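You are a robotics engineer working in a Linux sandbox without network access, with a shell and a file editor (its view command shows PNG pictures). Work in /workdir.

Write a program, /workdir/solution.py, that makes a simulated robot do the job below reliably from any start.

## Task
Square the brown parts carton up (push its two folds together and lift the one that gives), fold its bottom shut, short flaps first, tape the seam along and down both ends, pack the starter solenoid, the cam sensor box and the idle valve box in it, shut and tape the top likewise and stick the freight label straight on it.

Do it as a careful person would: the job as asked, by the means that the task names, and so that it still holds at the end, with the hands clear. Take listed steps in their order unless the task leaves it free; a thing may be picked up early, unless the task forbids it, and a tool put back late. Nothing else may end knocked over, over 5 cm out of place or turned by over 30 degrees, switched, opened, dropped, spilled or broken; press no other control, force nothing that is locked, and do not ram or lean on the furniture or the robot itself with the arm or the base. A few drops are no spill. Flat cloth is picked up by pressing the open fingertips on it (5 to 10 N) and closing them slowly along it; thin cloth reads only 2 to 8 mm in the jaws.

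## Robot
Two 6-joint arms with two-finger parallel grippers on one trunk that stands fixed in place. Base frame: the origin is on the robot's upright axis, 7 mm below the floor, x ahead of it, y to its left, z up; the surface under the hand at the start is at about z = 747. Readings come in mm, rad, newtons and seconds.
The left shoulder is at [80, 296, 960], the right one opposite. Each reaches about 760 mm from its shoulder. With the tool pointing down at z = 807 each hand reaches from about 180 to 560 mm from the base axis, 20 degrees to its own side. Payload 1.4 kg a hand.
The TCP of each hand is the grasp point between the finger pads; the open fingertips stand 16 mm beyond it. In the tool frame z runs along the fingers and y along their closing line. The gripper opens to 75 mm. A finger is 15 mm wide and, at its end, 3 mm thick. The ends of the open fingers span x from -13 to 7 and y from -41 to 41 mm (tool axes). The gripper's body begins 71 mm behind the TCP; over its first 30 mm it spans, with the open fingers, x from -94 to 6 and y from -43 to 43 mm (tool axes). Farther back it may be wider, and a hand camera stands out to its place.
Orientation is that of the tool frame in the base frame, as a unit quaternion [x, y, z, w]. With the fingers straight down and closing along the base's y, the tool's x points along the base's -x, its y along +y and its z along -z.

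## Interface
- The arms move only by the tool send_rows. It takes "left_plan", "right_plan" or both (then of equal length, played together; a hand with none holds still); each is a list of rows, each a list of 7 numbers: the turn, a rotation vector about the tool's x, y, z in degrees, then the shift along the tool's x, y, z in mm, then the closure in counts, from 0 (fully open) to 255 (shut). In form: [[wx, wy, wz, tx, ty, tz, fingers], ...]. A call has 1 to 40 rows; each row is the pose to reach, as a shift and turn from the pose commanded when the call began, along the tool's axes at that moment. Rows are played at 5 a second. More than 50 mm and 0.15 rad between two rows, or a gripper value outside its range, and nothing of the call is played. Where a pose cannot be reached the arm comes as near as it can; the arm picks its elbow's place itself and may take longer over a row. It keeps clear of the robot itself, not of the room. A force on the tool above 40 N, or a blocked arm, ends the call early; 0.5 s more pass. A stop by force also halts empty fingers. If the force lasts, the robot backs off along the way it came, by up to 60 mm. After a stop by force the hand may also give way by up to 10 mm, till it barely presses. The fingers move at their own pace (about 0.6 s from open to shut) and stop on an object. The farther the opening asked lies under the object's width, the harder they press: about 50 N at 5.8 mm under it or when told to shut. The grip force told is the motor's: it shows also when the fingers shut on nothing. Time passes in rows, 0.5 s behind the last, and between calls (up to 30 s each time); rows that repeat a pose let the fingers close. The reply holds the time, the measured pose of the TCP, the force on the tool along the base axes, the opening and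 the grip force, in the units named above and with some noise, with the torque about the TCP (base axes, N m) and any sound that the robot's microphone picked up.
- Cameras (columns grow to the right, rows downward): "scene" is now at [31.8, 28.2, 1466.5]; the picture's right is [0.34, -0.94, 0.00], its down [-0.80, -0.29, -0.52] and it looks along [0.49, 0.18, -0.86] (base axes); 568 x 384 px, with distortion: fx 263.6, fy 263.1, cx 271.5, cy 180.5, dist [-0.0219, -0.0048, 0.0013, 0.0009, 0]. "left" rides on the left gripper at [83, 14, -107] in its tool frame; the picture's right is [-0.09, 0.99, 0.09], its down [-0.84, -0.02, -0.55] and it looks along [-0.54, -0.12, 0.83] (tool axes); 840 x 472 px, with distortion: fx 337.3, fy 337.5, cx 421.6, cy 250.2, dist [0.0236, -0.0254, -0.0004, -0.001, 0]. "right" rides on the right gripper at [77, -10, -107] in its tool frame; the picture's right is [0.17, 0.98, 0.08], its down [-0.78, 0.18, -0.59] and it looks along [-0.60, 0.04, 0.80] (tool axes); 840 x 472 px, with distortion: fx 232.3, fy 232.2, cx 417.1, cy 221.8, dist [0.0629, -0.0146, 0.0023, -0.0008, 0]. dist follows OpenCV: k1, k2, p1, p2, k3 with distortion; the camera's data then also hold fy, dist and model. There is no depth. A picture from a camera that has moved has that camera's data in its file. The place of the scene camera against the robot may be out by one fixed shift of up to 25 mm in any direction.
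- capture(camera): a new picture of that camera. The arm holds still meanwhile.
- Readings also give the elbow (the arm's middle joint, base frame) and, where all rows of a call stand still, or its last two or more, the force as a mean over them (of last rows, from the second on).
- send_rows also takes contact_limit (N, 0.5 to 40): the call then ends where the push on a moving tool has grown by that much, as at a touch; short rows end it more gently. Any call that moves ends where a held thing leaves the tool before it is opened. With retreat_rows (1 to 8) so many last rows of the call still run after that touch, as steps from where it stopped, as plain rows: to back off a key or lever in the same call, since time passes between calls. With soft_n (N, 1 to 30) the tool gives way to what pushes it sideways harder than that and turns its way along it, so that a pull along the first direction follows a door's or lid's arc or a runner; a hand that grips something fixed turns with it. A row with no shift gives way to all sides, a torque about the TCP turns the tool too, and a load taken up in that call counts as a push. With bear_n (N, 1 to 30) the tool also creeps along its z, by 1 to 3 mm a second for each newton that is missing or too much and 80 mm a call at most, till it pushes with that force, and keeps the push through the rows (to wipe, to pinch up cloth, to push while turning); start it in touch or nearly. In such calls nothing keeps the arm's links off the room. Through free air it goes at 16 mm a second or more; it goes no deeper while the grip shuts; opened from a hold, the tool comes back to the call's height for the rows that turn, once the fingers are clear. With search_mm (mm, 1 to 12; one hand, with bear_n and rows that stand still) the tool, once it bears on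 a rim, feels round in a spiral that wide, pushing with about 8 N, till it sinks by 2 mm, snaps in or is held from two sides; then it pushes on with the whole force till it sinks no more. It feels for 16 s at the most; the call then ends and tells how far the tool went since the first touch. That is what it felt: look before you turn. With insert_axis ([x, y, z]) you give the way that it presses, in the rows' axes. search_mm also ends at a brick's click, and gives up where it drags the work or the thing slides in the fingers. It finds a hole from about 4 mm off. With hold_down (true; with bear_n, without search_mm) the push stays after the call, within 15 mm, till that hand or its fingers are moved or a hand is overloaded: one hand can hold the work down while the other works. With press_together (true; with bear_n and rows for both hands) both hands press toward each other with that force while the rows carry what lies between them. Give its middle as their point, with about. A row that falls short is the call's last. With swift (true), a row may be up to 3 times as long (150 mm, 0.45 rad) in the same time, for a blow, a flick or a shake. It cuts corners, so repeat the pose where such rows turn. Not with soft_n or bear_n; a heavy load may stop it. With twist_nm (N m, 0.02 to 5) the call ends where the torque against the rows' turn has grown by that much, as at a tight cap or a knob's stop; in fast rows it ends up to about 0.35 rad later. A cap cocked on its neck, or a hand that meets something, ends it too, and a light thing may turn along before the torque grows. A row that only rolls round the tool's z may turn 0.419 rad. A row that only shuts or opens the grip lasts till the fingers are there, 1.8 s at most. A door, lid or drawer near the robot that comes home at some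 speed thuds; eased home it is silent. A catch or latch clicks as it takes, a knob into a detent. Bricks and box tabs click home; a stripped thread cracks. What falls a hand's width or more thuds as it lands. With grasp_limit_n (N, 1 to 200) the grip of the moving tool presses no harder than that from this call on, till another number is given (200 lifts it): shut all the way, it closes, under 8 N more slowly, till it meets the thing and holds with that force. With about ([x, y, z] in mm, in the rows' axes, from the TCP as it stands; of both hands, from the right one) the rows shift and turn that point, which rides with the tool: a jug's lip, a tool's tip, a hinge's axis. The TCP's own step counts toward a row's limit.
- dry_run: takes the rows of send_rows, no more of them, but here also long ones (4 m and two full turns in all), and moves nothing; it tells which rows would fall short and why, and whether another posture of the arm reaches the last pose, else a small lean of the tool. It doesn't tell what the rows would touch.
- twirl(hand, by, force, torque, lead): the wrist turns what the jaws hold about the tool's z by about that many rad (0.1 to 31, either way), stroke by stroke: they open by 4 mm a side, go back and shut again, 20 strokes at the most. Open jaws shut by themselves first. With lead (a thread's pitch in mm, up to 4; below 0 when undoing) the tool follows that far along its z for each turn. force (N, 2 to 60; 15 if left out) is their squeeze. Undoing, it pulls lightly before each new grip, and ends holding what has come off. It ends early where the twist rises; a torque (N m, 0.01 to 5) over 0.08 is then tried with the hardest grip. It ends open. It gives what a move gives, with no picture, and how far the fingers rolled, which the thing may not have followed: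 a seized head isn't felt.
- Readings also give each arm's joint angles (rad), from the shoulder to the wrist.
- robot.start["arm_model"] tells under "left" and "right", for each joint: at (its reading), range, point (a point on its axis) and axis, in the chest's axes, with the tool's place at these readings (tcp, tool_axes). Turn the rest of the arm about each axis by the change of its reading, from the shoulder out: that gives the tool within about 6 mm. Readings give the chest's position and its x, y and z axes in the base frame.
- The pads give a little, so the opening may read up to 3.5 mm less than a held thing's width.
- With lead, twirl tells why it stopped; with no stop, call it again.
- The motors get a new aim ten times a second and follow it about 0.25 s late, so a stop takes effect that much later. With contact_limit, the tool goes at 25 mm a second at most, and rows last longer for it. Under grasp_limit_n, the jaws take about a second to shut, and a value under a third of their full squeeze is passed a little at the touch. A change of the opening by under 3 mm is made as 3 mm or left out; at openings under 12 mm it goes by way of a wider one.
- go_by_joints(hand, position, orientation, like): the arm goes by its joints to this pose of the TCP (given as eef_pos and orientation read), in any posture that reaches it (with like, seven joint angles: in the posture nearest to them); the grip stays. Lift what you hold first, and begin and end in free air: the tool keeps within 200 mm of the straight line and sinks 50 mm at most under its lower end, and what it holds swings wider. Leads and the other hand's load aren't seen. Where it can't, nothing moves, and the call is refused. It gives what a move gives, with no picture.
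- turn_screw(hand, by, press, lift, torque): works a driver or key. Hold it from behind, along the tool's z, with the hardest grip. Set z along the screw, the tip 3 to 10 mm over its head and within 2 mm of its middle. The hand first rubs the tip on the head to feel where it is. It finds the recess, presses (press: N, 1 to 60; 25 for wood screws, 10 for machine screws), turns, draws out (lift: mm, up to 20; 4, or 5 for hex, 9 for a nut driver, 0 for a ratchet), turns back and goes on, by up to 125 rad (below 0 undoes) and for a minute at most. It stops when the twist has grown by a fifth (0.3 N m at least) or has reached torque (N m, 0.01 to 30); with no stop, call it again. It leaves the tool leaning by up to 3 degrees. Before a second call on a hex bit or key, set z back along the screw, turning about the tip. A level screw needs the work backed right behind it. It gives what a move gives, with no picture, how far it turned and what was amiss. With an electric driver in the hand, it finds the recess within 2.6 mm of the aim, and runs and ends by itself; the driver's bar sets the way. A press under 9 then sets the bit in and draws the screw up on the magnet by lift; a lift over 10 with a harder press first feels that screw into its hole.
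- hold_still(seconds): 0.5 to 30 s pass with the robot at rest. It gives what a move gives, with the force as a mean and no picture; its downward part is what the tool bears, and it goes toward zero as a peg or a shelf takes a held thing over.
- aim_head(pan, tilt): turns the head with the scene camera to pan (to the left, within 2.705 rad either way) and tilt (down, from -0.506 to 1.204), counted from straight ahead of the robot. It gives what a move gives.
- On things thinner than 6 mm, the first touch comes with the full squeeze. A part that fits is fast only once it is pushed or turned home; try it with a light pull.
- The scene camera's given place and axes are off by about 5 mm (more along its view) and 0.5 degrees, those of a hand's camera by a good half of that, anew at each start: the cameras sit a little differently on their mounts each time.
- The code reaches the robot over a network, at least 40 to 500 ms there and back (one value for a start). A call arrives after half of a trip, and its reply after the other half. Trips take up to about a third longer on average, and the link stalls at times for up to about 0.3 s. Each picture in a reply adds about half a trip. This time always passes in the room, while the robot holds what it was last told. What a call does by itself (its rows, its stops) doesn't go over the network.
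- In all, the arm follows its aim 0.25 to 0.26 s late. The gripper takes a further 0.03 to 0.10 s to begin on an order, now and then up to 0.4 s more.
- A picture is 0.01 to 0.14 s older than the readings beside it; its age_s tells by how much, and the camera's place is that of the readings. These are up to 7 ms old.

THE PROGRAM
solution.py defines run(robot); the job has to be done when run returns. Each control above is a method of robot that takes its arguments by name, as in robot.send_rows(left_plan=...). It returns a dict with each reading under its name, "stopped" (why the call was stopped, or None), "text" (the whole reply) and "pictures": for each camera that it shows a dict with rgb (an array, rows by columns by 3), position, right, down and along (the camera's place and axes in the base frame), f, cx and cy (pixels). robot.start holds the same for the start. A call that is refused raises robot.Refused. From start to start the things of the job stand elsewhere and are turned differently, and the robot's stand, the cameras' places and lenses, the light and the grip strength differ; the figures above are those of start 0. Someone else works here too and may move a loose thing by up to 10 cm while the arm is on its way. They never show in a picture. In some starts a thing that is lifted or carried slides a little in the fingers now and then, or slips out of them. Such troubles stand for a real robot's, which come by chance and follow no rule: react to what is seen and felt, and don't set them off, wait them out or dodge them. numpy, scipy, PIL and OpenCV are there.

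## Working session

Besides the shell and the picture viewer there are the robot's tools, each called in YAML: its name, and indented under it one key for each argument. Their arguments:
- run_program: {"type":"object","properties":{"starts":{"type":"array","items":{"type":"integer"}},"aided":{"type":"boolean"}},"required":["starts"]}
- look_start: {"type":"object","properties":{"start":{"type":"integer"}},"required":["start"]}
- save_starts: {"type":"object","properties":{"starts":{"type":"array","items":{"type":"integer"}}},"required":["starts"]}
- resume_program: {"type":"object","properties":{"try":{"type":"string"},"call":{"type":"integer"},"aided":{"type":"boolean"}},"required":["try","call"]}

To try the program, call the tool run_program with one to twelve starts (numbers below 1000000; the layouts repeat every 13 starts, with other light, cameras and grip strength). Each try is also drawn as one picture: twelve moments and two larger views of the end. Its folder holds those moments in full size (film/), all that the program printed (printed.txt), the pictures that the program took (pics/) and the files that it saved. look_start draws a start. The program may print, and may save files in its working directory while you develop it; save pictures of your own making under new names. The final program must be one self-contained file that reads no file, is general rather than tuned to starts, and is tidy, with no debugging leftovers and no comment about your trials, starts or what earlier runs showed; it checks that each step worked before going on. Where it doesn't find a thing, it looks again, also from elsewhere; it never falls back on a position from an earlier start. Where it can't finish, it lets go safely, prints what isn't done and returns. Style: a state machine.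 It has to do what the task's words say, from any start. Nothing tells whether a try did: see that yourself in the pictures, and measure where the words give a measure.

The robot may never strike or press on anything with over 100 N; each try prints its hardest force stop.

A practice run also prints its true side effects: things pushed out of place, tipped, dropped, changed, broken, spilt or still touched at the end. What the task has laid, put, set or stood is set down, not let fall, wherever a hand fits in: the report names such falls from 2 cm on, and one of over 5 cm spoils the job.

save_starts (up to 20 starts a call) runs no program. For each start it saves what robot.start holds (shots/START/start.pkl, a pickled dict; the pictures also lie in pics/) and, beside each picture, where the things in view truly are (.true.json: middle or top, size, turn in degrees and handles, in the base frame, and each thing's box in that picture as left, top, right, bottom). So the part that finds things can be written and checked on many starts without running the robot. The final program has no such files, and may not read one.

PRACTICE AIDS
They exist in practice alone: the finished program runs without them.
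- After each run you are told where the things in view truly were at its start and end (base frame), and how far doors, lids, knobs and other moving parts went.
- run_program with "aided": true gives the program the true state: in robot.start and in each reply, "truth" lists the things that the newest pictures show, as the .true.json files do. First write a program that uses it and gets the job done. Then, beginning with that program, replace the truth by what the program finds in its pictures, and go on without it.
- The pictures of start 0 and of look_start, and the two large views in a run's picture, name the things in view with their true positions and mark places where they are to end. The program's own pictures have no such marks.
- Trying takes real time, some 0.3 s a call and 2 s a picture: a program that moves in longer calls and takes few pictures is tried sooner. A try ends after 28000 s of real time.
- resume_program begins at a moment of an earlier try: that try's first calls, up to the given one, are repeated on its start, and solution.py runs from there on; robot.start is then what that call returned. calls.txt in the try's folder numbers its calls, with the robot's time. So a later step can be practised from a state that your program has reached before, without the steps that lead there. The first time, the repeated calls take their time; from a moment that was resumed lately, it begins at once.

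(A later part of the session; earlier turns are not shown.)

```bash
cd /workdir; cat src/lib0.py src/rig.py src/model.py src/plan.py
```

```text
import math
import numpy as np
import cv2
from scipy.spatial import cKDTree
from scipy.spatial.transform import Rotation as Rot

X, Y, UP = np.eye(3)
HANDS = ("left", "right")
SIDE = {"left": 1.0, "right": -1.0}
JOINT_LO = np.array([-2.58309, -1.53589, 0.03491, -1.53589, 0.03491, -2.05949])
JOINT_HI = np.array([3.01942, 2.05949, 3.05433, 1.53589, 3.10669, 2.05949])
SHOULDER_Z, UPPER, FORE, FORE_BEND = 960.0, 264.0, math.hypot(245, 60), math.atan2(60, 245)
WRIST, TOOL_Z, TOOL_X = 74.0, 166.3, 44.0


def vec(*a):
    return np.array(a, float)


def unit(v):
    v = np.asarray(v, float)
    return v / np.linalg.norm(v)


def sind(deg):
    return np.sin(np.radians(deg))


def cosd(deg):
    return np.cos(np.radians(deg))


def heading(v):
    return math.degrees(math.atan2(v[1], v[0]))


def wrap(deg, period=360.0):
    return (deg + period / 2) % period - period / 2


def pose(p, R=np.eye(3)):
    p = np.asarray(p, float)
    T = np.zeros(np.broadcast_shapes(p.shape[:-1], R.shape[:-2]) + (4, 4))
    T[..., :3, :3], T[..., :3, 3], T[..., 3, 3] = R, p, 1
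    return T


def frame(z, y):
    z = unit(z)
    y = np.asarray(y, float)
    y = unit(y - z * (y @ z))
    return np.column_stack([np.cross(y, z), y, z])


def rot(axis, deg):
    x, y, z = unit(axis)
    W = np.array([[0, -z, y], [z, 0, -x], [-y, x, 0]])
    deg = np.asarray(deg, float)[..., None, None]
    return np.eye(3) + sind(deg) * W + (1 - cosd(deg)) * (W @ W)


def turn(axis, deg):
    return pose(np.zeros(3), rot(axis, deg))


def inv(T):
    return pose(-T[:3, :3].T @ T[:3, 3], T[:3, :3].T)


def apply(T, p):
    return np.asarray(p, float) @ T[:3, :3].T + T[:3, 3]


def rotvec(R):
    return Rot.from_matrix(R).as_rotvec()


def blend(A, B, s):
    part = Rot.from_rotvec(s * rotvec(A[:3, :3].T @ B[:3, :3])).as_matrix()
    return pose(A[:3, 3] + s * (B[:3, 3] - A[:3, 3]), A[:3, :3] @ part)


def links(hand, q):
    """Shoulder, elbow, the two wrist points, the wrist's axis and the tool's pose, for one posture or many."""
    s, q = SIDE[hand], np.moveaxis(np.degrees(q), -1, 0)
    R = rot(UP, -s * q[0])
    shoulder = vec(60, 300 * s, SHOULDER_Z) + R @ vec(20, 0, 0)
    elbow = shoulder + R @ rot(Y, q[1]) @ vec(0, 0, UPPER)
    pitch = elbow + R @ rot(Y, q[1] + q[2] - 90) @ vec(245, 0, 60)
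    R = R @ rot(Y, q[1] + q[2] + q[3] - 180)
    wrist, axis = pitch + R @ vec(0, 0, -WRIST), R @ X
    R = R @ rot(X, s * (q[4] - 90)) @ rot(UP, s * q[5]) * vec(-1, 1, -1)
    return shoulder, elbow, pitch, wrist, axis, pose(wrist + R @ vec(TOOL_X, 0, TOOL_Z), R)


def fk(hand, q):
    return links(hand, q)[-1]


def ik(hand, T, offsets=0.0):
    """Joint readings for one tool pose or many, and how far (rad) they stay inside their ranges."""
    s, R = SIDE[hand], T[..., :3, :3]
    w = T[..., :3, 3] - R @ vec(TOOL_X, 0, TOOL_Z) - vec(60, 300 * s, SHOULDER_Z)
    azimuth = np.arctan2(w[..., 1], w[..., 0])
    R = rot(UP, -np.degrees(azimuth)) @ R
    pitch = np.arctan2(-R[..., 0, 2], -R[..., 2, 2])
    side = np.arcsin(np.clip(R[..., 1, 2], -1, 1))
    R = rot(X, -np.degrees(side)) @ rot(Y, -np.degrees(pitch)) @ R
    roll = np.arctan2(-R[..., 0, 1], R[..., 1, 1])
    r = np.hypot(w[..., 0], w[..., 1]) - 20 + WRIST * np.sin(pitch)
    h = w[..., 2] + WRIST * np.cos(pitch)
    d = np.hypot(r, h)
    bend = np.arccos(np.clip((d * d - UPPER ** 2 - FORE ** 2) / (2 * UPPER * FORE), -1, 1))
    q2 = np.arctan2(r, h) - np.arctan2(FORE * np.sin(bend), UPPER + FORE * np.cos(bend))
    q3 = bend + FORE_BEND
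    q = np.stack([-s * azimuth, q2, q3, pitch + np.pi - q2 - q3, np.pi / 2 + s * side, s * roll], -1) - offsets
    return q, np.minimum(np.minimum(q - JOINT_LO, JOINT_HI - q).min(-1), (UPPER + FORE - 4 - d) / 100)


def pose_of(reading, hand):
    return pose(reading[hand + "_eef_pos"], Rot.from_quat(reading[hand + "_orientation"]).as_matrix())


def joint_axes(hand, q):
    """A point on each joint's axis, the axes, and the tool's pose."""
    s = SIDE[hand]
    shoulder, elbow, pitch, wrist, swing, T = links(hand, q)
    across = vec(math.sin(s * q[0]), math.cos(q[0]), 0)
    points = np.array([vec(60, 300 * s, SHOULDER_Z), shoulder, elbow, pitch, wrist, wrist])
    return points, np.array([-s * UP, across, across, across, s * swing, -s * T[:3, 2]]), T


def torques(hand, q, force, at=None, moment=(0, 0, 0)):
    """Joint torques (N m) that put a force (N) on the point `at`, the TCP if none is given."""
    points, axes, T = joint_axes(hand, q)
    arm = (T[:3, 3] if at is None else at) - points
    return np.sum(axes * (np.cross(arm / 1000, force) + moment), 1)


def small_pose(x):
    """A pose from a shift (mm) and a rotation vector (degrees)."""
    return pose(x[:3], cv2.Rodrigues(np.radians(x[3:6]))[0])
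class Failed(Exception):
    """A step of the job cannot be finished."""


OPEN, SHUT = 0, 255
STIFFNESS = vec(80, 80, 80, 10, 10, 10)
PARK = {"left": vec(-0.45, 0.2, 1.5, 1.35, 1.57, 0.0), "right": vec(-1.15, 0.2, 1.5, 1.35, 1.57, -0.6)}


def closure(width):
    return 255 * (1 - min(max(width, 0.0), 75.0) / 75.0)


def apart(A, B):
    """How far two poses lie apart in mm, a turn counting as its arc at a third of a metre."""
    return max(np.linalg.norm(A[:3, 3] - B[:3, 3]), 330 * np.linalg.norm(rotvec(A[:3, :3].T @ B[:3, :3])))


def tip_at(point, R, tip=(0, 0, 16)):
    """The tool pose that puts a point of the tool, by default the fingertips, at `point`."""
    return pose(point - R @ np.asarray(tip, float), R)


def pushing(T, force, at=None):
    arm = np.zeros(3) if at is None else (at - T[:3, 3]) / 1000
    return T, np.r_[force, np.cross(arm, force)]


class Arm:
    """One arm: its calibration (joint offsets, base and camera mount) and its last command."""

    def __init__(self, hand, start):
        self.hand = hand
        self.error = np.zeros(18)
        self.command = pose_of(start, hand)
        self.mount = inv(self.command) @ View(start["pictures"][hand]).T
        self.grip = OPEN
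        self.load = np.zeros(6)
        self.lead = np.zeros(6)
        self.take()

    def take(self, balls=np.zeros((0, 4)), weight=0.0, middle=np.zeros(3), seat=None):
        """Notes what the hand holds: balls round it, its weight and its centre of mass, all in the tool's axes,
        and a pose of the tool at which it can be set down."""
        self.held, self.weight, self.middle, self.seat = balls, weight, middle, seat

    def lead_for(self, q, load=np.zeros(6)):
        """How far the soft joints' command has to lead for the hand to bear what it holds and to exert `load`."""
        torque = (torques(self.hand, q, load[:3], moment=load[3:])
                  + torques(self.hand, q, self.weight * UP, apply(fk(self.hand, q), self.middle)))
        return np.clip(q + torque / STIFFNESS, JOINT_LO, JOINT_HI) - q

    def base(self, error):
        foot = pose([60, 300 * SIDE[self.hand], SHOULDER_Z - 40])
        return foot @ small_pose(error[6:12]) @ inv(foot)

    def tool(self, q, error=None):
        error = self.error if error is None else error
        return self.base(error) @ fk(self.hand, q + np.radians(error[:6]))

    def camera(self, q, error=None):
        error = self.error if error is None else error
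        return self.tool(q, error) @ self.mount @ small_pose(error[12:])

    def joints(self, T):
        return ik(self.hand, inv(self.base(self.error)) @ T, np.radians(self.error[:6]))

    def aim(self):
        return self.tool(ik(self.hand, self.command)[0] - self.lead)


class Rig:
    """Moves both arms in calibrated coordinates, takes calibrated pictures and keeps what is known of the room."""

    def __init__(self, robot):
        self.robot = robot
        self.reading = robot.start
        self.arms = {h: Arm(h, robot.start) for h in HANDS}
        self.scene_error = np.zeros(6)
        self.table = 742.0
        self.outline = self.card_seen = None
        self.room, self.things, self.heard = {}, {}, []

    def joints(self, hand):
        return ik(hand, pose_of(self.reading, hand))[0]

    def tool(self, hand):
        return self.arms[hand].tool(self.joints(hand))

    def aim(self, hand):
        return self.arms[hand].aim()

    def opening(self, hand):
        return self.reading[hand + "_opening"]

    def margin(self, hand, T):
        return self.arms[hand].joints(T)[1]

    def raw_view(self, camera):
        return View(self.robot.capture(camera=camera)["pictures"][camera])

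    def scene_pose(self, T, error):
        return pose(T[:3, 3] + error[:3], small_pose(error)[:3, :3] @ T[:3, :3])

    def look(self, camera="scene"):
        view = self.raw_view(camera)
        if camera == "scene":
            view.T = self.scene_pose(view.T, self.scene_error)
        else:
            arm = self.arms[camera]
            view.T = arm.camera(ik(camera, view.T @ inv(arm.mount))[0])
        return view

    def in_short_rows(self, paths):
        rows = [{h: ik(h, self.arms[h].command)[0] for h in paths}]
        for goal in zip(*paths.values()):
            last, goal = rows[-1], dict(zip(paths, goal))
            length = max(apart(fk(h, last[h]), fk(h, goal[h])) for h in paths)
            count = 1 if length < 47 else math.ceil(length / 35)
            rows += [{h: last[h] + (goal[h] - last[h]) * k / count for h in paths} for k in range(1, count + 1)]
        return {h: [row[h] for row in rows[1:]] for h in paths}

    def play(self, paths, grips=None, **options):
        """Plays lists of joint readings, one a row."""
        for hand, grip in (grips or {}).items():
            self.arms[hand].grip = grip
        paths, self.heard = self.in_short_rows(paths), []
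        count = len(next(iter(paths.values())))
        size = math.ceil(count / math.ceil(count / 40))
        for first in range(0, count, size):
            plans = {}
            for hand, path in paths.items():
                arm = self.arms[hand]
                steps = [inv(arm.command) @ fk(hand, q) for q in path[first:first + size]]
                plans[hand + "_plan"] = [
                    [*np.degrees(rotvec(D[:3, :3])).tolist(), *D[:3, 3].tolist(), float(arm.grip)] for D in steps]
            self.reading = self.robot.send_rows(**plans, **options)
            self.heard += [sound for line in self.reading["text"].splitlines() if line.startswith("heard:")
                           for sound in line[6:].replace(",", " ").split()]
            stopped = self.reading["stopped"] or "out of reach" in self.reading["text"] and "out of reach"
            for hand, path in paths.items():
                arm = self.arms[hand]
                arm.command = fk(hand, path[first:first + size][-1])
                if stopped:
                    arm.command = pose_of(self.reading, hand)
                    arm.load, arm.lead = np.zeros(6), arm.lead_for(self.joints(hand))
            if stopped:
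                raise Failed(f"a move ended early: {stopped}")

    def move(self, speed=150.0, rest=1, grips=None, options=None, **ways):
        """Straight lines through each hand's tool poses, in step. A pose may come with the push to exert there."""
        ways = {h: [k if isinstance(k, tuple) else (k, np.zeros(6)) for k in (w if isinstance(w, list) else [w])]
                for h, w in ways.items()}
        last = {h: (self.aim(h), self.arms[h].load) for h in ways}
        paths, leads = {h: [] for h in ways}, {}
        for k in range(max(map(len, ways.values()))):
            goal = {h: w[min(k, len(w) - 1)] for h, w in ways.items()}
            length = max(apart(last[h][0], goal[h][0]) + 6 * np.linalg.norm((goal[h][1] - last[h][1])[:3])
                         + 30 * np.linalg.norm((goal[h][1] - last[h][1])[3:]) for h in ways)
            count = max(1, math.ceil(length / (speed / 5)))
            for h in ways:
                for s in np.arange(1, count + 1) / count:
                    T, load = blend(last[h][0], goal[h][0], s), (1 - s) * last[h][1] + s * goal[h][1]
                    q, margin = self.arms[h].joints(T)
                    if margin < -0.03:
                        raise Failed(f"a pose is out of the {h} hand's reach")
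                    leads[h] = self.arms[h].lead_for(q, load)
                    paths[h].append(q + leads[h])
            last = goal
        for h in ways:
            self.arms[h].load, self.arms[h].lead = last[h][1], leads[h]
        self.play({h: p + p[-1:] * rest for h, p in paths.items()}, grips, **(options or {}))

    def swing(self, rest=1, grips=None, step=44.0, **goals):
        """Joint-space moves through the joint readings or tool poses given for each hand."""
        paths = {}
        for hand, way in goals.items():
            arm = self.arms[hand]
            last, paths[hand] = ik(hand, arm.command)[0], []
            for goal in [way] if isinstance(way, np.ndarray) else way:
                if goal.ndim == 2:
                    goal, margin = arm.joints(goal)
                    if margin < -0.03:
                        raise Failed(f"a pose is out of the {hand} hand's reach")
                arm.load, arm.lead = np.zeros(6), arm.lead_for(goal)
                goal = goal + arm.lead
                probe = [fk(hand, q) for q in np.linspace(last, goal, 13)]
                rate = max(apart(a, b) for a, b in zip(probe, probe[1:]))
                paths[hand] += list(np.linspace(last, goal, max(1, math.ceil(12 * rate / step)) + 1)[1:])
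                last = goal
        count = max(map(len, paths.values())) + rest
        self.play({h: p + p[-1:] * (count - len(p)) for h, p in paths.items()}, grips)

    def grip(self, rows=4, options=None, **grips):
        paths = {h: [ik(h, self.arms[h].command)[0]] * rows for h in grips}
        self.play(paths, grips, **(options or {}))
FINGER_BALLS = np.array([[-1, 1, 12, 4], [2, 2, 2, 5], [-10, 2, 2, 5], [-20, 3, -8, 5], [0, 4, -14, 7], [-16, 5, -20, 7],
                         [-32, 5, -22, 6], [-2, 8, -35, 9], [-25, 8, -37, 10], [-48, 8, -39, 9], [-5, 12, -54, 12],
                         [-35, 12, -55, 12], [-62, 12, -56, 12], [-88, 12, -59, 10]], float)
BODY_BALLS = np.array([[x, y, -76, 17] for x in (-10, -44, -78) for y in (-35, 0, 35)]
                      + [[-44, 0, z, 30] for z in (-105, -140, -175)]
                      + [[x, 0, -126, 9] for x in (0, 20, 40, 60)] + [[86, 0, -122, 24]], float)
LENGTH, WIDTH, HEIGHT, FLAP, CARD = 230.0, 160.0, 101.0, 80.0, 3.5


def hand_balls(width):
    """Balls (x, y, z, radius in the tool's axes) that fill out a hand opened to `width`."""
    finger = FINGER_BALLS + [0, width / 2, 0, 0]
    return np.vstack([finger, finger * [1, -1, 1, 1], BODY_BALLS])


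def moved(T, balls):
    centres = balls[:, :3] @ np.swapaxes(T[..., :3, :3], -1, -2) + T[..., None, :3, 3]
    return np.concatenate([centres, np.broadcast_to(balls[:, 3:], centres.shape[:-1] + (1,))], -1)


def arm_balls(arm, q, tool_balls):
    """Balls round an arm and its hand, in the base frame, for one posture or many."""
    shoulder, elbow, pitch, wrist, axis, T = links(arm.hand, q + np.radians(arm.error[:6]))
    centres = [elbow + s * (pitch - elbow) for s in np.linspace(0, 1, 6)]
    centres += [(shoulder + elbow) / 2, wrist + 62 * axis]
    base = arm.base(arm.error)
    centres = apply(base, np.stack(centres, -2))
    radii = np.broadcast_to(vec(60, 65, 58, 50, 42, 42, 48, 40)[:, None], centres.shape[:-1] + (1,))
    return np.concatenate([np.concatenate([centres, radii], -1), moved(base @ T, tool_balls)], -2)


def box_gap(balls, boxes):
    """The least distance between each set of balls and a list of boxes (pose, size)."""
    gap = np.full(balls.shape[:-2], 1e3)
    for T, size in boxes:
        d = np.abs(apply(inv(T), balls[..., :3])) - np.asarray(size) / 2
        d = np.sqrt((np.maximum(d, 0) ** 2).sum(-1)) + np.minimum(d.max(-1), 0)
        gap = np.minimum(gap, (d - balls[..., 3]).min(-1))
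    return gap


def ball_gap(balls, others):
    a, b = balls[..., :3], others[..., :3]
    squares = (a * a).sum(-1)[..., None] + (b * b).sum(-1)[..., None, :] - 2 * a @ np.swapaxes(b, -1, -2)
    return (np.sqrt(np.maximum(squares, 0)) - balls[..., 3:] - others[..., None, :, 3]).min((-1, -2))


def wall(K, side, square=90.0):
    """A wall's middle, x pointing out of it. Sides 0 to 3: right end, back, left end, front."""
    across = WIDTH / 2 * vec(cosd(square), sind(square), 0)
    place = (LENGTH / 2 * X, across + 2 * Y, -LENGTH / 2 * X, -across - 2 * Y)[side]
    return K @ pose(place, rot(UP, 90 * side + (0 if side % 2 else square - 90)))


def hinge(K, side, end=1, square=90.0):
    """A flap's hinge: x points out of the wall, z along the unfolded flap."""
    return wall(K, side, square) @ turn(X, 90 - 90 * end) @ pose([0, 0, HEIGHT / 2 - (0 if side % 2 else CARD)])


def carton_boxes(K, upper=(0, 0, 0, 0), lower=(0, 0, 0, 0), square=90.0):
    """The walls and flaps of the carton about its middle K (x along the seam), the flaps folded by those angles."""
    boxes = [(wall(K, side, square), (CARD, (WIDTH, LENGTH)[side % 2], HEIGHT)) for side in range(4)]
    return boxes + [(hinge(K, side, end, square) @ turn(Y, -angles[side]) @ pose([0, 0, FLAP / 2]),
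                     (CARD, (WIDTH, LENGTH)[side % 2] - 6, FLAP))
                    for end, angles in ((1, upper), (-1, lower)) for side in range(4) if angles[side] is not None]


def lying(table, x, y, yaw, square):
    """The middle of a carton that lies on its front wall, whose middle is at x, y, the bottom toward the robot."""
    return (pose([x, y, table + CARD / 2], rot(UP, yaw) @ rot(X, 90))
            @ pose([WIDTH / 2 * cosd(square), WIDTH / 2 * sind(square) + 2, 0]))


class Carton:
    """The carton's middle K, the angle between its walls, and how far its bottom and top flaps are folded."""

    def __init__(self, K, square=90.0, bottom=(0, 0, 0, 0), top=(0, 0, 0, 0)):
        self.K, self.square, self.bottom, self.top = K, square, np.array(bottom, float), np.array(top, float)

    def boxes(self, K=None):
        return carton_boxes(self.K if K is None else K, self.bottom, self.top, self.square)

    def shifted(self, x, y, yaw):
        return pose(self.K[:3, 3] + [x, y, 0], rot(UP, yaw) @ self.K[:3, :3])

    def placed(self, x, y, yaw):
        """Its pose at x, y, turned the short way till its seam runs along yaw."""
        return self.shifted(x - self.K[0, 3], y - self.K[1, 3], wrap(yaw - heading(self.K[:3, 0]), 180))

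    def at(self, K):
        return Carton(K, self.square, self.bottom, self.top)

    def become(self, rig, other):
        vars(self).update(vars(other))
        rig.room["carton"] = self.boxes()

    def flaps(self, end):
        return self.bottom if end > 0 else self.top

    def folded(self, end, side, angle):
        other = self.at(self.K)
        other.flaps(end)[side] = angle
        return other


def outline_balls(boxes, radius=4.0):
    points = np.concatenate(box_edges(boxes))[::4, 0]
    return np.column_stack([points, np.full(len(points), radius)])
OTHER = {"left": "right", "right": "left"}


def fixtures(table):
    """The bench, the robot's own shelf and mast, and the room on the left in which the rack stands, as boxes."""
    return {"bench": [(pose([600, 0, table - 100]), (1200, 2400, 200))],
            "robot": [(pose([-50, 0, 800]), (400, 824, 204)), (pose([-20, 0, 1200]), (140, 140, 700))],
            "rack": [(pose([0, 760, 1000]), (960, 400, 2000)), (pose([0, 660, 1000]), (270, 400, 2000))]}


def tool_balls(arm, width=None):
    return np.vstack([hand_balls(75 * (1 - arm.grip / 255) if width is None else width), arm.held])


def clearance(rig, hand, q, skip=(), width=None):
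    """How far the arm, at each of the postures q, stays from the room and from the other arm."""
    arm, other = rig.arms[hand], rig.arms[OTHER[hand]]
    balls = arm_balls(arm, q, tool_balls(arm, width))
    gap = box_gap(balls, [box for name, boxes in rig.room.items() if name not in skip for box in boxes])
    if "arm" in skip:
        return gap
    return np.minimum(gap, ball_gap(balls, arm_balls(other, rig.joints(other.hand), tool_balls(other))))


def leeway(rig, hand, ways, skip=(), width=None):
    """For each way (a series of tool poses) the least room to spare: mm of clearance, or 0.01 rad in a joint."""
    q, margin = rig.arms[hand].joints(ways)
    spare = 100 * margin.min(-1)
    good = np.flatnonzero(spare > 0)
    for part in np.array_split(good, 1 + len(good) * q.shape[1] // 1500):
        if len(part):
            spare[part] = np.minimum(spare[part], clearance(rig, hand, q[part], skip, width).min(-1))
    return spare


def handiest(rig, ways, width, room, complaint, liking=0.0, hands=HANDS, skip=("carton", "arm")):
    """The hand and the way that leave most room, no way counting for more than its own `room`."""
    spare = np.array([np.minimum(leeway(rig, hand, ways, skip, width), room) for hand in hands])
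    if spare.max() <= 0:
        raise Failed(complaint)
    hand, way = np.unravel_index(np.argmax(np.where(spare > 0, spare + liking, -1e9)), spare.shape)
    return hands[hand], ways[way]


def route(rig, hand, goal, skip, width):
    """Postures that lead the arm to `goal` clear of the room: straight if it can, else by one or two detours."""
    start, chance = rig.joints(hand), np.random.default_rng(0)
    ends = clearance(rig, hand, np.array([start, goal]), skip, width)

    def clear(q, berth):
        wanted = np.minimum(ends[0] - 3 + berth * np.abs(q - start).max(1), ends[1] - 3 + berth * np.abs(q - goal).max(1))
        return clearance(rig, hand, q, skip, width) >= np.minimum(wanted, berth)

    def free(a, b, berth):
        q = np.linspace(a, b, 8 + int(25 * np.abs(b - a).max()))
        return clear(q[3::5], berth).all() and clear(q, berth).all()

    def length(*way):
        return np.linalg.norm(np.diff([start, *way, goal], axis=0), axis=1).sum()

    for berth, count in ((22, 150), (20, 500), (14, 500), (8, 800)):
        if free(start, goal, berth):
            return [goal]
        stops = start + chance.choice([0, 0.3, 0.5, 0.7, 1, 0, 1], (count, 1)) * (goal - start)
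        stops += chance.uniform(0.1, 0.8, (count, 1)) * (0.6 * chance.normal(size=(count, 6)) - vec(0, 1, 0, 0, 0, 0))
        stops = np.clip(stops, JOINT_LO + 0.15, JOINT_HI - 0.15)
        firsts, lasts = [], []
        for q in sorted(stops[clear(stops, berth)], key=length):
            first, last = free(start, q, berth), free(q, goal, berth)
            if first and last:
                return [q, goal]
            firsts, lasts = firsts + [q] * int(first), lasts + [q] * int(last)
        pairs = [(a, b) for a in firsts for b in lasts]
        for a, b in sorted((pairs[k] for k in chance.permutation(len(pairs))[:600]), key=lambda pair: length(*pair)):
            if free(a, b, berth):
                return [a, b, goal]
    raise Failed(f"the {hand} arm finds no clear way")


def travel(rig, hand, goal, grip=None, skip=(), rest=1):
    """Takes a hand through free air to a tool pose or a posture."""
    arm = rig.arms[hand]
    if goal.ndim == 2:
        goal, margin = arm.joints(goal)
        if margin < -0.03:
            raise Failed(f"a pose is out of the {hand} hand's reach")
    grip = arm.grip if grip is None else grip
    way = route(rig, hand, goal, skip, 75 * (1 - grip / 255))
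    rig.swing(rest=rest, grips={hand: grip}, **{hand: way})


def park(rig, *hands):
    for hand in hands or HANDS:
        if np.abs(rig.joints(hand) - PARK[hand]).max() > 0.1:
            travel(rig, hand, PARK[hand])


def footing(rig, boxes, skip=("carton",)):
    """How far these boxes stay from everything on the bench."""
    return box_gap(outline_balls(boxes, 0.0), [box for name, others in rig.room.items()
                                               if name not in ("bench", *skip) for box in others])


def roomiest(choices, rooms, enough):
    """The first choice for which all that rooms(choice) yields is enough, or else the best; and its room."""
    best = (-np.inf, None)
    for choice in choices:
        least = np.inf
        for room in rooms(choice):
            least = min(least, room)
            if least <= best[0]:
                break
        else:
            best = (least, choice)
        if best[0] >= enough:
            break
    return best[1], best[0]


def places_round(middle, *offsets):
    """All sums of a middle (x, y, yaw) and its three lists of offsets, the nearest first."""
    steps = np.stack(np.meshgrid(*offsets), -1).reshape(-1, 3)
    return middle + steps[np.argsort(np.linalg.norm(steps * [1, 1, 2.5], axis=1), kind="stable")]


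def attitudes(direction, spread, step=12.0, rolls=20):
    """Tool attitudes, at every roll, whose fingers point within `spread` degrees of a direction."""
    R = frame(direction, np.cross(direction, [0.31, 0.17, 0.9]) + 1e-3 * Y)
    leans = [rot(rot(UP, a) @ X, lean) for lean in np.arange(0, spread + 1e-6, step)
             for a in np.linspace(0, 360, max(1, round(360 * sind(lean) / step)), endpoint=False)]
    return (R @ np.array(leans)[:, None] @ rot(UP, np.arange(0, 360, rolls))).reshape(-1, 3, 3)


def back_off(rig, hand):
    """Draws a hand out of wherever it is, by the first way that the arm can go."""
    T, homeward = rig.tool(hand), unit((fk(hand, PARK[hand]) - rig.tool(hand))[:3, 3])
    for first in (-45 * T[:3, 2], 30 * UP, 30 * homeward):
        for then in (50 * UP, 25 * UP + 25 * homeward, 0 * UP):
            way = np.array([T, pose(first) @ T, pose(first + then) @ T])
            if rig.margin(hand, way).min() > -0.02 and first[2] > -5:
                return rig.move(speed=80, **{hand: list(way)})
```

```bash
cd /workdir; cat src/vis0.py src/see.py src/find.py
```

```text
class View:
    """A picture with its lens and its place."""

    def __init__(self, pic):
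        self.rgb = np.ascontiguousarray(pic["rgb"])
        self.K = np.array([[pic["f"], 0, pic["cx"]], [0, pic.get("fy", pic["f"]), pic["cy"]], [0, 0, 1.0]])
        self.dist = np.array(pic.get("dist", np.zeros(5)), float)
        u, _, vt = np.linalg.svd(np.column_stack([pic["right"], pic["down"], pic["along"]]))
        self.T = pose(pic["position"], u @ vt)
        self.h, self.w = self.rgb.shape[:2]
        r = np.linspace(0, 2.6, 131)
        slope = 1 + 3 * self.dist[0] * r ** 2 + 5 * self.dist[1] * r ** 4 + 7 * self.dist[4] * r ** 6
        self.reach = r[np.minimum.accumulate(slope) > 0.35][-1]

    def project(self, points, T=None):
        c = apply(inv(self.T if T is None else T), points)
        z = np.maximum(c[..., 2], 1e-3)
        x, y = c[..., 0] / z, c[..., 1] / z
        k1, k2, p1, p2, k3 = self.dist
        r2 = np.minimum(x * x + y * y, self.reach ** 2)
        g = 1 + r2 * (k1 + r2 * (k2 + r2 * k3))
        u = x * g + 2 * p1 * x * y + p2 * (r2 + 2 * x * x)
        v = y * g + p1 * (r2 + 2 * y * y) + 2 * p2 * x * y
        out = np.stack([self.K[0, 0] * u + self.K[0, 2], self.K[1, 1] * v + self.K[1, 2]], -1)
        return np.where((x * x + y * y > self.reach ** 2)[..., None], -1e4, out)

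    def rays(self, pixels):
        px = np.asarray(pixels, float)
        xy = cv2.undistortPoints(px.reshape(-1, 1, 2), self.K, self.dist).reshape(px.shape)
        return np.concatenate([xy, np.ones(px.shape[:-1] + (1,))], -1) @ self.T[:3, :3].T

    def on_level(self, pixels, z):
        d = self.rays(pixels)
        return self.T[:3, 3] + d * ((z - self.T[2, 3]) / d[..., 2:])

    def sample(self, points, image=None):
        px = self.project(points).astype(np.float32)
        return cv2.remap(self.rgb if image is None else image, px[..., 0], px[..., 1], cv2.INTER_LINEAR)


def refine(residuals, x, spread, rounds=6, prior=None, soft=1.0):
    """Robust Gauss-Newton; `spread` is how far each unknown is expected to lie from `prior`."""
    x, spread = np.array(x, float), np.asarray(spread, float)
    prior = np.zeros(len(x)) if prior is None else np.array(prior, float)
    for _ in range(rounds):
        r = residuals(x)
        J = np.column_stack([(residuals(x + 1e-3 * e) - r) / 1e-3 for e in np.diag(spread)])
        w = 1 / (1 + (r / max(soft, 1.5 * np.median(np.abs(r)))) ** 2)
        step = np.linalg.solve(J.T @ (J * w[:, None]) + np.eye(len(x)), J.T @ (w * r) + (x - prior) / spread)
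        x -= step * spread
        if np.abs(step).max() < 2e-3:
            break
    return x
CORNERS = np.array([[x, y, z] for x in (-0.5, 0.5) for y in (-0.5, 0.5) for z in (-0.5, 0.5)])
EDGE_POINTS = np.array([[a + s * (b - a), a + (s + 0.02) * (b - a)] for i, a in enumerate(CORNERS) for b in CORNERS[:i]
                        if np.abs(a - b).sum() == 1 for s in np.linspace(0.06, 0.92, 9)])


def tones(rgb):
    """The logarithms of red over green, of green over blue, and of the brightness."""
    logs = np.log(cv2.GaussianBlur(np.asarray(rgb, np.float32), (0, 0), 0.7) + 6)
    return np.dstack([logs[..., :2] - logs[..., 1:], logs.mean(-1)])


def against_bench(view, table, x, y, reach):
    """The picture's tones less those of the bench round x, y, which is the least warm of the wide surfaces there."""
    found = tones(view.rgb)
    near = pick(found, view.project(level_grid(x - reach, x + reach, y - reach, y + reach, table, reach / 25)), np.nan)
    near = near[~np.isnan(near[..., 0])]
    if len(near) < 50:
        return found - np.median(found, (0, 1))
    warmth = near[:, 0] + near[:, 1]
    return found - np.median(near[np.abs(warmth - np.percentile(warmth, 30)) < 0.15], 0)


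def likeness(shades, colour):
    """A map that is 1 where the tones have that colour and falls to 0 at the bench's."""
    axis = np.asarray(colour) / np.sum(np.square(colour))
    along, aside = shades[..., :2] @ axis, shades[..., :2] @ vec(-axis[1], axis[0])
    return (np.clip(along, 0, 1) * np.clip(2 - 3 * np.abs(aside) / np.maximum(along, 1), 0, 1)).astype(np.float32)


def darkness(shades):
    return np.clip(-1.7 * shades[..., 2] - 0.5, 0, 1)


def bareness(shades):
    return np.clip(2 - 10 * np.linalg.norm(shades[..., :2], axis=-1), 0, 1) * (1 - darkness(shades))


def silhouette(view, hulls, scale=1):
    mask = np.zeros((scale * view.h, scale * view.w), np.uint8)
    for points in hulls:
        px = view.project(points.reshape(-1, 3))
        px = px[px[:, 0] > -9e3]
        if len(px) > 2:
            cv2.fillConvexPoly(mask, cv2.convexHull(np.round(scale * (px + 0.5) - 0.5).astype(np.int32)), 1)
    return mask


def pick(image, px, border=0):
    px = px.astype(np.float32)
    return cv2.remap(image, px[..., 0], px[..., 1], cv2.INTER_LINEAR, borderValue=border)


def box_edges(boxes):
    return [apply(T, EDGE_POINTS * size) for T, size in boxes]


def drum_edges(T, radius, length):
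    """Edge points of a cylinder along the z axis of T."""
    def at(angle, s):
        return radius * cosd(angle), radius * sind(angle), s * length
    rims = [[at(a, s), at(a + 3, s)] for a in range(0, 360, 15) for s in (-0.5, 0.5)]
    sides = [[at(a, s), at(a, s + 0.03)] for a in range(0, 360, 20) for s in np.linspace(-0.4, 0.4, 6)]
    return apply(T, np.array(rims + sides))


def outline_matches(view, likely, solids, reach):
    """For the edge points on the solids' outline: their numbers, normals and the nearest step in the map."""
    px = view.project(np.concatenate(solids))
    run = px[:, 1] - px[:, 0]
    length = np.linalg.norm(run, axis=1)
    px, normal = px[:, 0], run[:, ::-1] * [1, -1] / (length[:, None] + 1e-9)
    sides = pick(silhouette(view, solids, 3).astype(np.float32),
                 3 * (px[:, None] + normal[:, None] * [[-0.7], [0.7]] + 0.5) - 0.5, np.nan)
    normal *= np.sign(sides[:, :1] - sides[:, 1:])
    on = np.flatnonzero((np.abs(sides[:, 0] - sides[:, 1]) > 0.9) & (length > 0.08))
    if not len(on):
        return on, normal[on], px[on], 0
    steps = np.arange(-reach - 3, reach + 3.1, 0.25)
    profile = pick(likely, px[on, None] + normal[on, None] * steps[:, None], np.nan)
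    seen = ~np.isnan(profile).any(1)
    taps = np.linspace(-3, 3, 25)
    taps = -taps * np.exp(-taps ** 2 / 3)
    fall = np.lib.stride_tricks.sliding_window_view(np.nan_to_num(profile), 25, 1) @ taps / taps[:12].sum()
    best = np.argmax(fall * (1 - 0.3 * (steps[12:-12] / reach) ** 2), 1)
    good = seen & (fall.max(1) > 0.25) & (best > 0) & (best < fall.shape[1] - 1)
    return on[good], normal[on[good]], (px[on] + normal[on] * steps[12:-12][best, None])[good], int(seen.sum())


def fit_outline(maps, shape, x, spread, reaches=(12, 7, 4, 2.5)):
    """Fits shape(x), a list of convex solids, to maps of (view, likeness). Also gives the share of it that fits."""
    prior, share = np.array(x, float), 0.0
    for reach in reaches:
        found = [outline_matches(view, likely, shape(x), reach) for view, likely in maps]

        def residuals(x):
            points = np.concatenate(shape(x))[:, 0]
            return np.concatenate([((view.project(points[on]) - target) * normal).sum(1)
                                   for (view, _), (on, normal, target, _) in zip(maps, found)])

        if sum(len(f[0]) for f in found) < 8:
            return prior, 0.0
        x = refine(residuals, x, spread, 4, prior, reach / 4)
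        share = np.sum(np.abs(residuals(x)) < 1.2) / sum(f[3] for f in found)
    return x, share


def patch(x, y, z, length, width, step=14.0):
    """Points that fill a level rectangle."""
    return np.array([[x + u, y + v, z] for u in np.linspace(-length / 2, length / 2, 1 + round(length / step))
                     for v in np.linspace(-width / 2, width / 2, 1 + round(width / step))])


def rim(x, y, z, length, width, step=20.0):
    points = patch(x, y, z, length, width, step)
    return points[(np.abs(points[:, 0] - x) > length / 2 - 1) | (np.abs(points[:, 1] - y) > width / 2 - 1)]


def search(view, table, area, yaws, marks):
    """The best score that marks (a map, a weight, level points) collect in an area, and the x, y and yaw of it."""
    step, best = 4.0, (-1e9,)
    pad = 2 + int(max(np.linalg.norm(points[:, :2], axis=1).max() for _, _, points in marks) / step)
    grid = level_grid(*(np.array(area) + pad * step * vec(-1, 1, -1, 1)), table, step)
    layers = [weight / len(points) * cv2.GaussianBlur(view.sample(grid + points[0, 2] * UP, image), (0, 0), 0.8)
              for image, weight, points in marks]
    for yaw in yaws:
        total = sum(layer[pad - i:-pad - i, pad - j:-pad - j] for layer, (_, _, points) in zip(layers, marks)
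                    for i, j, _ in np.round(points @ rot(UP, yaw).T / step).astype(int))
        _, value, _, (col, row) = cv2.minMaxLoc(total)
        best = max(best, (value, *grid[pad + row, pad + col, :2], yaw))
    return best[0], vec(*best[1:])


def hidden_by_arms(rig, view):
    """The pixels that the arms may cover."""
    mask, eye = np.zeros((view.h, view.w), np.uint8), view.T[:3, 3]
    ring = np.column_stack([cosd(np.arange(0, 360, 30)), sind(np.arange(0, 360, 30)), np.zeros(12)])
    for hand, arm in rig.arms.items():
        balls = arm_balls(arm, rig.joints(hand), hand_balls(rig.opening(hand)))
        away = np.linalg.norm(balls[:, :3] - eye, axis=1)
        mask |= silhouette(view, [b[:3] + (b[3] + 3 + d / 100) * ring @ frame(b[:3] - eye, view.T[:3, 1]).T
                                  for b, d in zip(balls, away) if d > b[3] + 75])
    return mask > 0
BROWN, RED, BLUE, YELLOW, BRASS = (0.2, 0.3), (0.5, 0.03), (-0.22, -0.27), (0.17, 0.65), (0.08, 0.25)
ROLLER, ROLLER_RADIUS = vec(149, -51, 0), 12.5
LABEL, FEEDER, OVERHANG = vec(114, 76, 0.4), vec(118, 120, 75), 24.0


class Thing:
    """Something on the bench: its pose P, `level` above the bench, and its scale against the nominal size.

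    Each kind tells its colour, its solids of that colour, the marks that find it and the boxes that it fills."""
    area, yaws, least, stretch, overhang = (190, 760, -300, 520), range(0, 360, 10), 0.8, 1e-3, 400
    hand, middle = "left", np.zeros(3)

    def __init__(self, name, colour, level):
        self.name, self.colour, self.level = name, colour, level
        self.P, self.scale, self.plainness = None, 1.0, 1.0

    def paint(self, shades):
        return likeness(shades, self.colour)

    def shape(self, P, scale):
        return [apply(P, scale * solid) for solid in self.solids]

    def map_in(self, rig, view):
        shades = against_bench(view, rig.table, *self.P[:2, 3], 170)
        return view, np.where(hidden_by_arms(rig, view), np.nan, self.paint(shades)).astype(np.float32)

    def presence(self, view, likely):
        """How much of the thing's place shows its colour; NaN if the place is hidden."""
        inside = likely[silhouette(view, self.shape(self.P, self.scale)) > 0]
        return np.nanmean(inside) if np.isfinite(inside).sum() > 0.3 * len(inside) else np.nan

    def locate(self, rig, view, shades, hidden):
        """Looks for the thing all over the bench, but not at the hidden pixels. False if it is not there."""
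        own = np.where(hidden | off_bench(rig, view, self.overhang), 0, self.paint(shades)).astype(np.float32)
        dark, bare = (np.where(hidden, blank, image).astype(np.float32)
                      for image, blank in ((darkness(shades), 0), (bareness(shades), 0.6)))
        score, (x, y, yaw) = search(view, rig.table, self.area, self.yaws, self.marks(own, dark, bare))
        if score < self.least:
            return False
        self.P = pose([x, y, rig.table + self.scale * self.level], rot(UP, yaw))
        own[hidden] = np.nan
        self.fit(rig, [(view, own)], 0.3, (5, 3, 2))
        self.plainness = self.presence(view, own)
        self.lay(rig, self.P)
        return True

    def lay(self, rig, P):
        self.P, rig.things[self.name], rig.room[self.name] = P, self, self.boxes(P)

    def hold(self, rig, hand, G):
        """Notes that a hand has taken the thing off the bench, with the tool at G in the thing's axes."""
        rig.room.pop(self.name, None)
        rig.arms[hand].take(moved(inv(G), self.balls()), self.weight, apply(inv(G), self.middle), self.P @ G)

    def confirm(self, rig, camera):
        """Takes a last look before the thing is gripped, and corrects its pose by that."""
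        found = self.map_in(rig, rig.look(camera))
        self.fit(rig, [found], 0.55, (5, 3, 2) if camera == "scene" else (16, 9, 5, 2.5))
        self.lay(rig, self.P)
        if self.presence(*found) < 0.6 * self.plainness:
            raise Failed(f"the {self.name} is no longer where it was")

    def fit(self, rig, maps, least, reaches):
        """Sets the thing where the maps show its outline, if at least that share of the outline fits."""
        def placed(x):
            scale = 1 + x[3]
            return pose([*(self.P[:2, 3] + x[:2]), rig.table + scale * self.level], rot(UP, x[2]) @ self.P[:3, :3]), scale

        fits = [fit_outline(maps, lambda x: self.shape(*placed(x)), vec(0, 0, yaw, 0), (10, 10, 12, self.stretch), reaches)
                for yaw in self.turns]
        x, share = max(fits, key=lambda fit: fit[1], default=(None, 0))
        if share >= least:
            self.P, self.scale = placed(x)
        return share >= least


class Part(Thing):
    """A thing to pack, with the squeeze that it takes, about what it weighs and how deep it is gripped."""
    stretch, turns, overhang = 0.04, (0, -25, 25, 55, 90, -55), 60

    def __init__(self, name, colour, size, squeeze, weight, bite):
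        super().__init__(name, colour, size[2] / 2)
        self.nominal, self.squeeze, self.weight, self.bite = vec(*size), squeeze, weight, bite
        self.solids = box_edges([(np.eye(4), self.nominal)])

    @property
    def size(self):
        return self.scale * self.nominal

    def marks(self, own, dark, bare):
        length, width, height = self.nominal
        around = rim(0, 0, height / 2, length + 50, width + 50)
        return [(own, 1, patch(0, 0, height / 2, length - 10, width - 10)), (own, -0.5, around), (bare, 0.5, around)]

    def boxes(self, P):
        return [(P, self.size)]

    def balls(self):
        return outline_balls(self.boxes(np.eye(4)), 0.0)

    def grasp(self, along, tilt, lean=0.0):
        place = np.multiply.outer(along, X) + (self.size[2] / 2 - self.bite) * UP
        return pose(place, rot(X, lean) @ rot(Y, tilt) @ frame(-UP, -Y))


class Solenoid(Part):
    """A brass can with a black cap."""
    turns, least, overhang = (0, -18, 18), 1.2, -5

    def __init__(self):
        super().__init__("starter solenoid", BRASS, (98, 46, 46), 30, 4.5, 18)
        self.solids = [drum_edges(turn(Y, 90), 22, 50)]

    def marks(self, own, dark, bare):
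        around = rim(0, 0, 23, 130, 84)
        return [(own, 1, patch(0, 0, 23, 40, 36, 10)), (dark, 0.4, patch(33, 0, 23, 0, 30, 8)),
                (dark, 0.15, patch(-32, 0, 23, 0, 44, 11)), (own, -0.3, around), (bare, 0.6, around)]


class Gun(Thing):
    """The tape gun on its side, x pointing from its handle to its roller."""
    area, yaws, turns, least = (130, 730, -680, -260), range(-120, 121, 5), (0,), 0.6
    hand, weight, middle = "right", 4.4, vec(22, -5, -3)

    @staticmethod
    def balls():
        return np.array([[x, -16, 0, 17] for x in range(-135, -20, 22)]
                        + [[43.5 + 30 * cosd(a), 10.5 + 30 * sind(a), 0, 28] for a in range(0, 360, 45)]
                        + [[105, -30, 0, 22], [*ROLLER, ROLLER_RADIUS]], float)

    def __init__(self):
        super().__init__("gun", RED, 29.0)
        self.solids = [drum_edges(pose([43.5, 10.5, 26]), 36.7, 0.1), *box_edges([(pose([-81, -16, 0]), (133, 22, 28))])]

    def marks(self, own, dark, bare):
        return [(own, 0.8, patch(43.5, 10.5, 55, 50, 50, 12)), (own, -0.4, rim(43.5, 10.5, 55, 88, 88)),
                (own, 0.6, patch(-75, -16, 37, 110, 0, 10)), (own, -0.3, rim(-95, -16, 33, 140, 70))]

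    def boxes(self, P):
        return [(P @ pose([-82, -16, 0]), (134, 24, 40)), (P @ pose([43.5, 10.5, -2]), (109, 109, 54)),
                (P @ pose([125, -35, -2]), (74, 58, 54))]


class Feeder(Thing):
    """The dark feeder; P is the middle of the white label on it, x pointing away from the label's free end."""
    area, yaws, turns, least = (350, 860, -200, 520), range(-70, 71, 5), (0,), 0.3

    def __init__(self):
        super().__init__("feeder", None, FEEDER[2] + 1)
        self.solids = box_edges([(np.eye(4), LABEL)])

    def paint(self, shades):
        return np.clip(1.4 * shades[..., 2] + 0.2, 0, 1)

    def marks(self, own, dark, bare):
        margin = np.vstack([patch(30, 50, 75, 90, 0), patch(30, -50, 75, 90, 0), patch(71, 0, 75, 0, 70)])
        return [(own * bare, 1, patch(0, 0, 76, 104, 64)), (own, -1, margin)]

    def boxes(self, P):
        return [(P @ pose([OVERHANG + (FEEDER[0] - LABEL[0]) / 2, 0, -1 - FEEDER[2] / 2]), FEEDER)]


class Leaflet(Thing):
    """The leaning board, known by its rows of brown drawings; P is the middle of its front foot."""
    area, yaws, turns, least = (450, 900, -600, 120), range(-51, 40, 3), (), 0.25

    def __init__(self):
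        super().__init__("leaflet", None, 0.0)
        self.solids = box_edges(self.boxes(np.eye(4)))

    def paint(self, shades):
        return np.clip(shades @ vec(0.7, 0.7, -0.7), 0, 1.5).astype(np.float32)

    def marks(self, own, dark, bare):
        marks = []
        for z, drawings, gaps in ((52, (-125, -68, 85, 125), (-165, -28, 45, 168)), (136, (-45, 52, 150), (-143, 2, 104, 192)),
                                  (211, (-143, -45, 52, 150), (-93, 3, 102))):
            marks += [(own, sign / 3, np.array([[0.36 * z, y, z] for y in ys])) for sign, ys in ((1, drawings), (-1, gaps))]
        return marks + [(own, 0.2, patch(4, 0, 10, 0, 380, 40)), (own, -0.2, patch(-10, 0, 0, 0, 380, 40))]

    def boxes(self, P):
        return [(P @ turn(Y, 20) @ pose([20, 0, 141]), (40, 420, 282))]


def new_parts():
    """The parts, in the order in which they are packed."""
    return [Solenoid(), Part("cam sensor box", BLUE, (100, 45, 40), 12, 1.2, 11),
            Part("idle valve box", YELLOW, (75, 55, 50), 12, 1.5, 9)]


def on_bench(rig, x, y):
    """How far a point lies inside the bench's outline."""
    return cv2.pointPolygonTest(rig.outline, (float(x), float(y)), True)


def off_bench(rig, view, margin):
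    corners = rig.outline[:, 0]
    corners = corners + margin * np.sign(corners - corners.mean(0))
    rim_points = np.concatenate([np.linspace(a, b, 12) for a, b in zip(corners, np.roll(corners, 1, 0))])
    return silhouette(view, [np.column_stack([rim_points, np.full(len(rim_points), rig.table)])]) == 0


def covered(rig, view, names):
    """The pixels behind the things of those names."""
    return silhouette(view, [apply(T, CORNERS * np.add(size, 6)) for name in names for T, size in rig.room.get(name, ())]) > 0


def survey(rig):
    """A picture of the whole bench, its tones, and the pixels that the arms hide."""
    view = rig.look()
    return view, against_bench(view, rig.table, 500, -100, 300), hidden_by_arms(rig, view)


def seek(rig, thing, view, shades, arms):
    others = [name for name in (*rig.things, "carton") if name != thing.name]
    return thing.locate(rig, view, shades, arms | covered(rig, view, others))


def seek_all_over(rig, thing):
    """Looks for a thing with the head, and then from above with the hands' cameras."""
    if seek(rig, thing, *survey(rig)):
        return True
    hand = thing.hand
    for q in SURVEY[::2]:
        travel(rig, hand, q - vec(0, 0.2, 0, 0, 0, 0), rest=3)
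        view = rig.look(hand)
        found = seek(rig, thing, view, against_bench(view, rig.table, 450, 250 * SIDE[hand], 250), hidden_by_arms(rig, view))
        if found:
            break
    park(rig)
    return found


def card_map(rig, view, shades, arms):
    return view, np.where(arms | covered(rig, view, rig.things), np.nan, likeness(shades, BROWN)).astype(np.float32)


def fit_carton(found, carton):
    """The carton as the map shows it, and the share of its outline that fits."""
    flaps = np.r_[carton.bottom, carton.top]
    skew = 0 if carton.square < 5 or carton.bottom.min() > 80 else 8 if carton.bottom.max() < 15 else 3
    spread = np.r_[25, 25, 8, skew, 5 * ((flaps > 15) & (flaps < 80))]
    free = spread > 0

    def changed(x):
        d = np.zeros(12)
        d[free] = x
        rise = WIDTH / 2 * abs(carton.K[2, 1]) * (sind(carton.square + d[3]) - sind(carton.square))
        return Carton(pose(rise * UP) @ carton.shifted(*d[:3]), carton.square + d[3], carton.bottom + d[4:8], carton.top + d[8:])

    x, share = fit_outline([found], lambda x: box_edges(changed(x).boxes()), np.zeros(free.sum()), spread[free])
    return changed(x), share


def search_carton(rig, found, carton, reach, swing):
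    """The carton shifted and turned to where most of it is card-coloured."""
    (x, y, z), (view, likely) = carton.K[:3, 3], found
    boxes = carton.boxes(pose([0, 0, z - rig.table], carton.K[:3, :3]))
    points = outline_balls([(T, 0.9 * np.array(size)) for T, size in boxes])[::2, :3]
    points[:, 2] = 12 * np.round(points[:, 2] / 12)
    marks = [(np.nan_to_num(likely, nan=0.3), np.mean(points[:, 2] == level), points[points[:, 2] == level])
             for level in np.unique(points[:, 2])]
    _, place = search(view, rig.table, (x - reach, x + reach, y - reach, y + reach), range(-swing, swing + 1, 4), marks)
    return carton.at(carton.shifted(*(place - [x, y, 0])))


def find_flat_carton(rig, view, shades, arms):
    """The flat carton, searched for on the bench before the robot, its bottom flaps toward the robot."""
    found = card_map(rig, view, shades, arms)
    carton = search_carton(rig, found, opened(rig, (450, -80, -90), 2), 240, 60)
    for _ in range(2):
        carton, share = fit_carton(found, carton)
    if share < 0.5:
        raise Failed("the flat carton is nowhere to be seen")
    carton.become(rig, carton)
    rig.card_seen = found[1]
    return carton


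def relook(rig, carton, *others):
    """Parks the arms and brings the carton and the things up to date. Of other shapes that the carton may have,
    the one that fits best is taken; gives its number, 0 for the expected one."""
    park(rig)
    view, shades, arms = sight = survey(rig)
    found = card_map(rig, *sight)
    fits = [fit_carton(found, shape) for shape in (carton, *others)]
    if max(share for _, share in fits) < 0.7:
        wide = [fit_carton(found, search_carton(rig, found, shape, 200, 48)) for shape in (carton, *others)]
        fits = [max(pair, key=lambda fit: fit[1]) for pair in zip(fits, wide)]
    fits = [fit_carton(found, shape) for shape, _ in fits]
    best = int(np.argmax([share + 0.05 * (k == 0) for k, (_, share) in enumerate(fits)]))
    if fits[best][1] < 0.5:
        raise Failed("the carton does not look as it should")
    carton.become(rig, fits[best][0])
    rig.card_seen = found[1]
    for thing in list(rig.things.values()):
        likely = np.where(arms | covered(rig, view, ["carton"]), np.nan, thing.paint(shades))
        if thing.turns and thing.presence(view, likely) < 0.75 * thing.plainness:
            seek(rig, thing, *sight)
    return best


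def reach_for_carton(rig, hand, T, grip):
    """Takes a hand to a pose by the carton, and makes sure that the carton has stayed where it was meanwhile."""
    travel(rig, hand, T, grip, rest=0)
    view, likely = card_map(rig, *survey(rig))
    near = cv2.dilate(covered(rig, view, ["carton"]).astype(np.uint8), np.ones((41, 41))) > 0
    fresh = (likely > 0.75) & (rig.card_seen < 0.25) & near & ~covered(rig, view, ["carton"])
    if cv2.erode(fresh.astype(np.uint8), np.ones((3, 3))).sum() > 40:
        raise Failed("the carton is no longer where it was")
```

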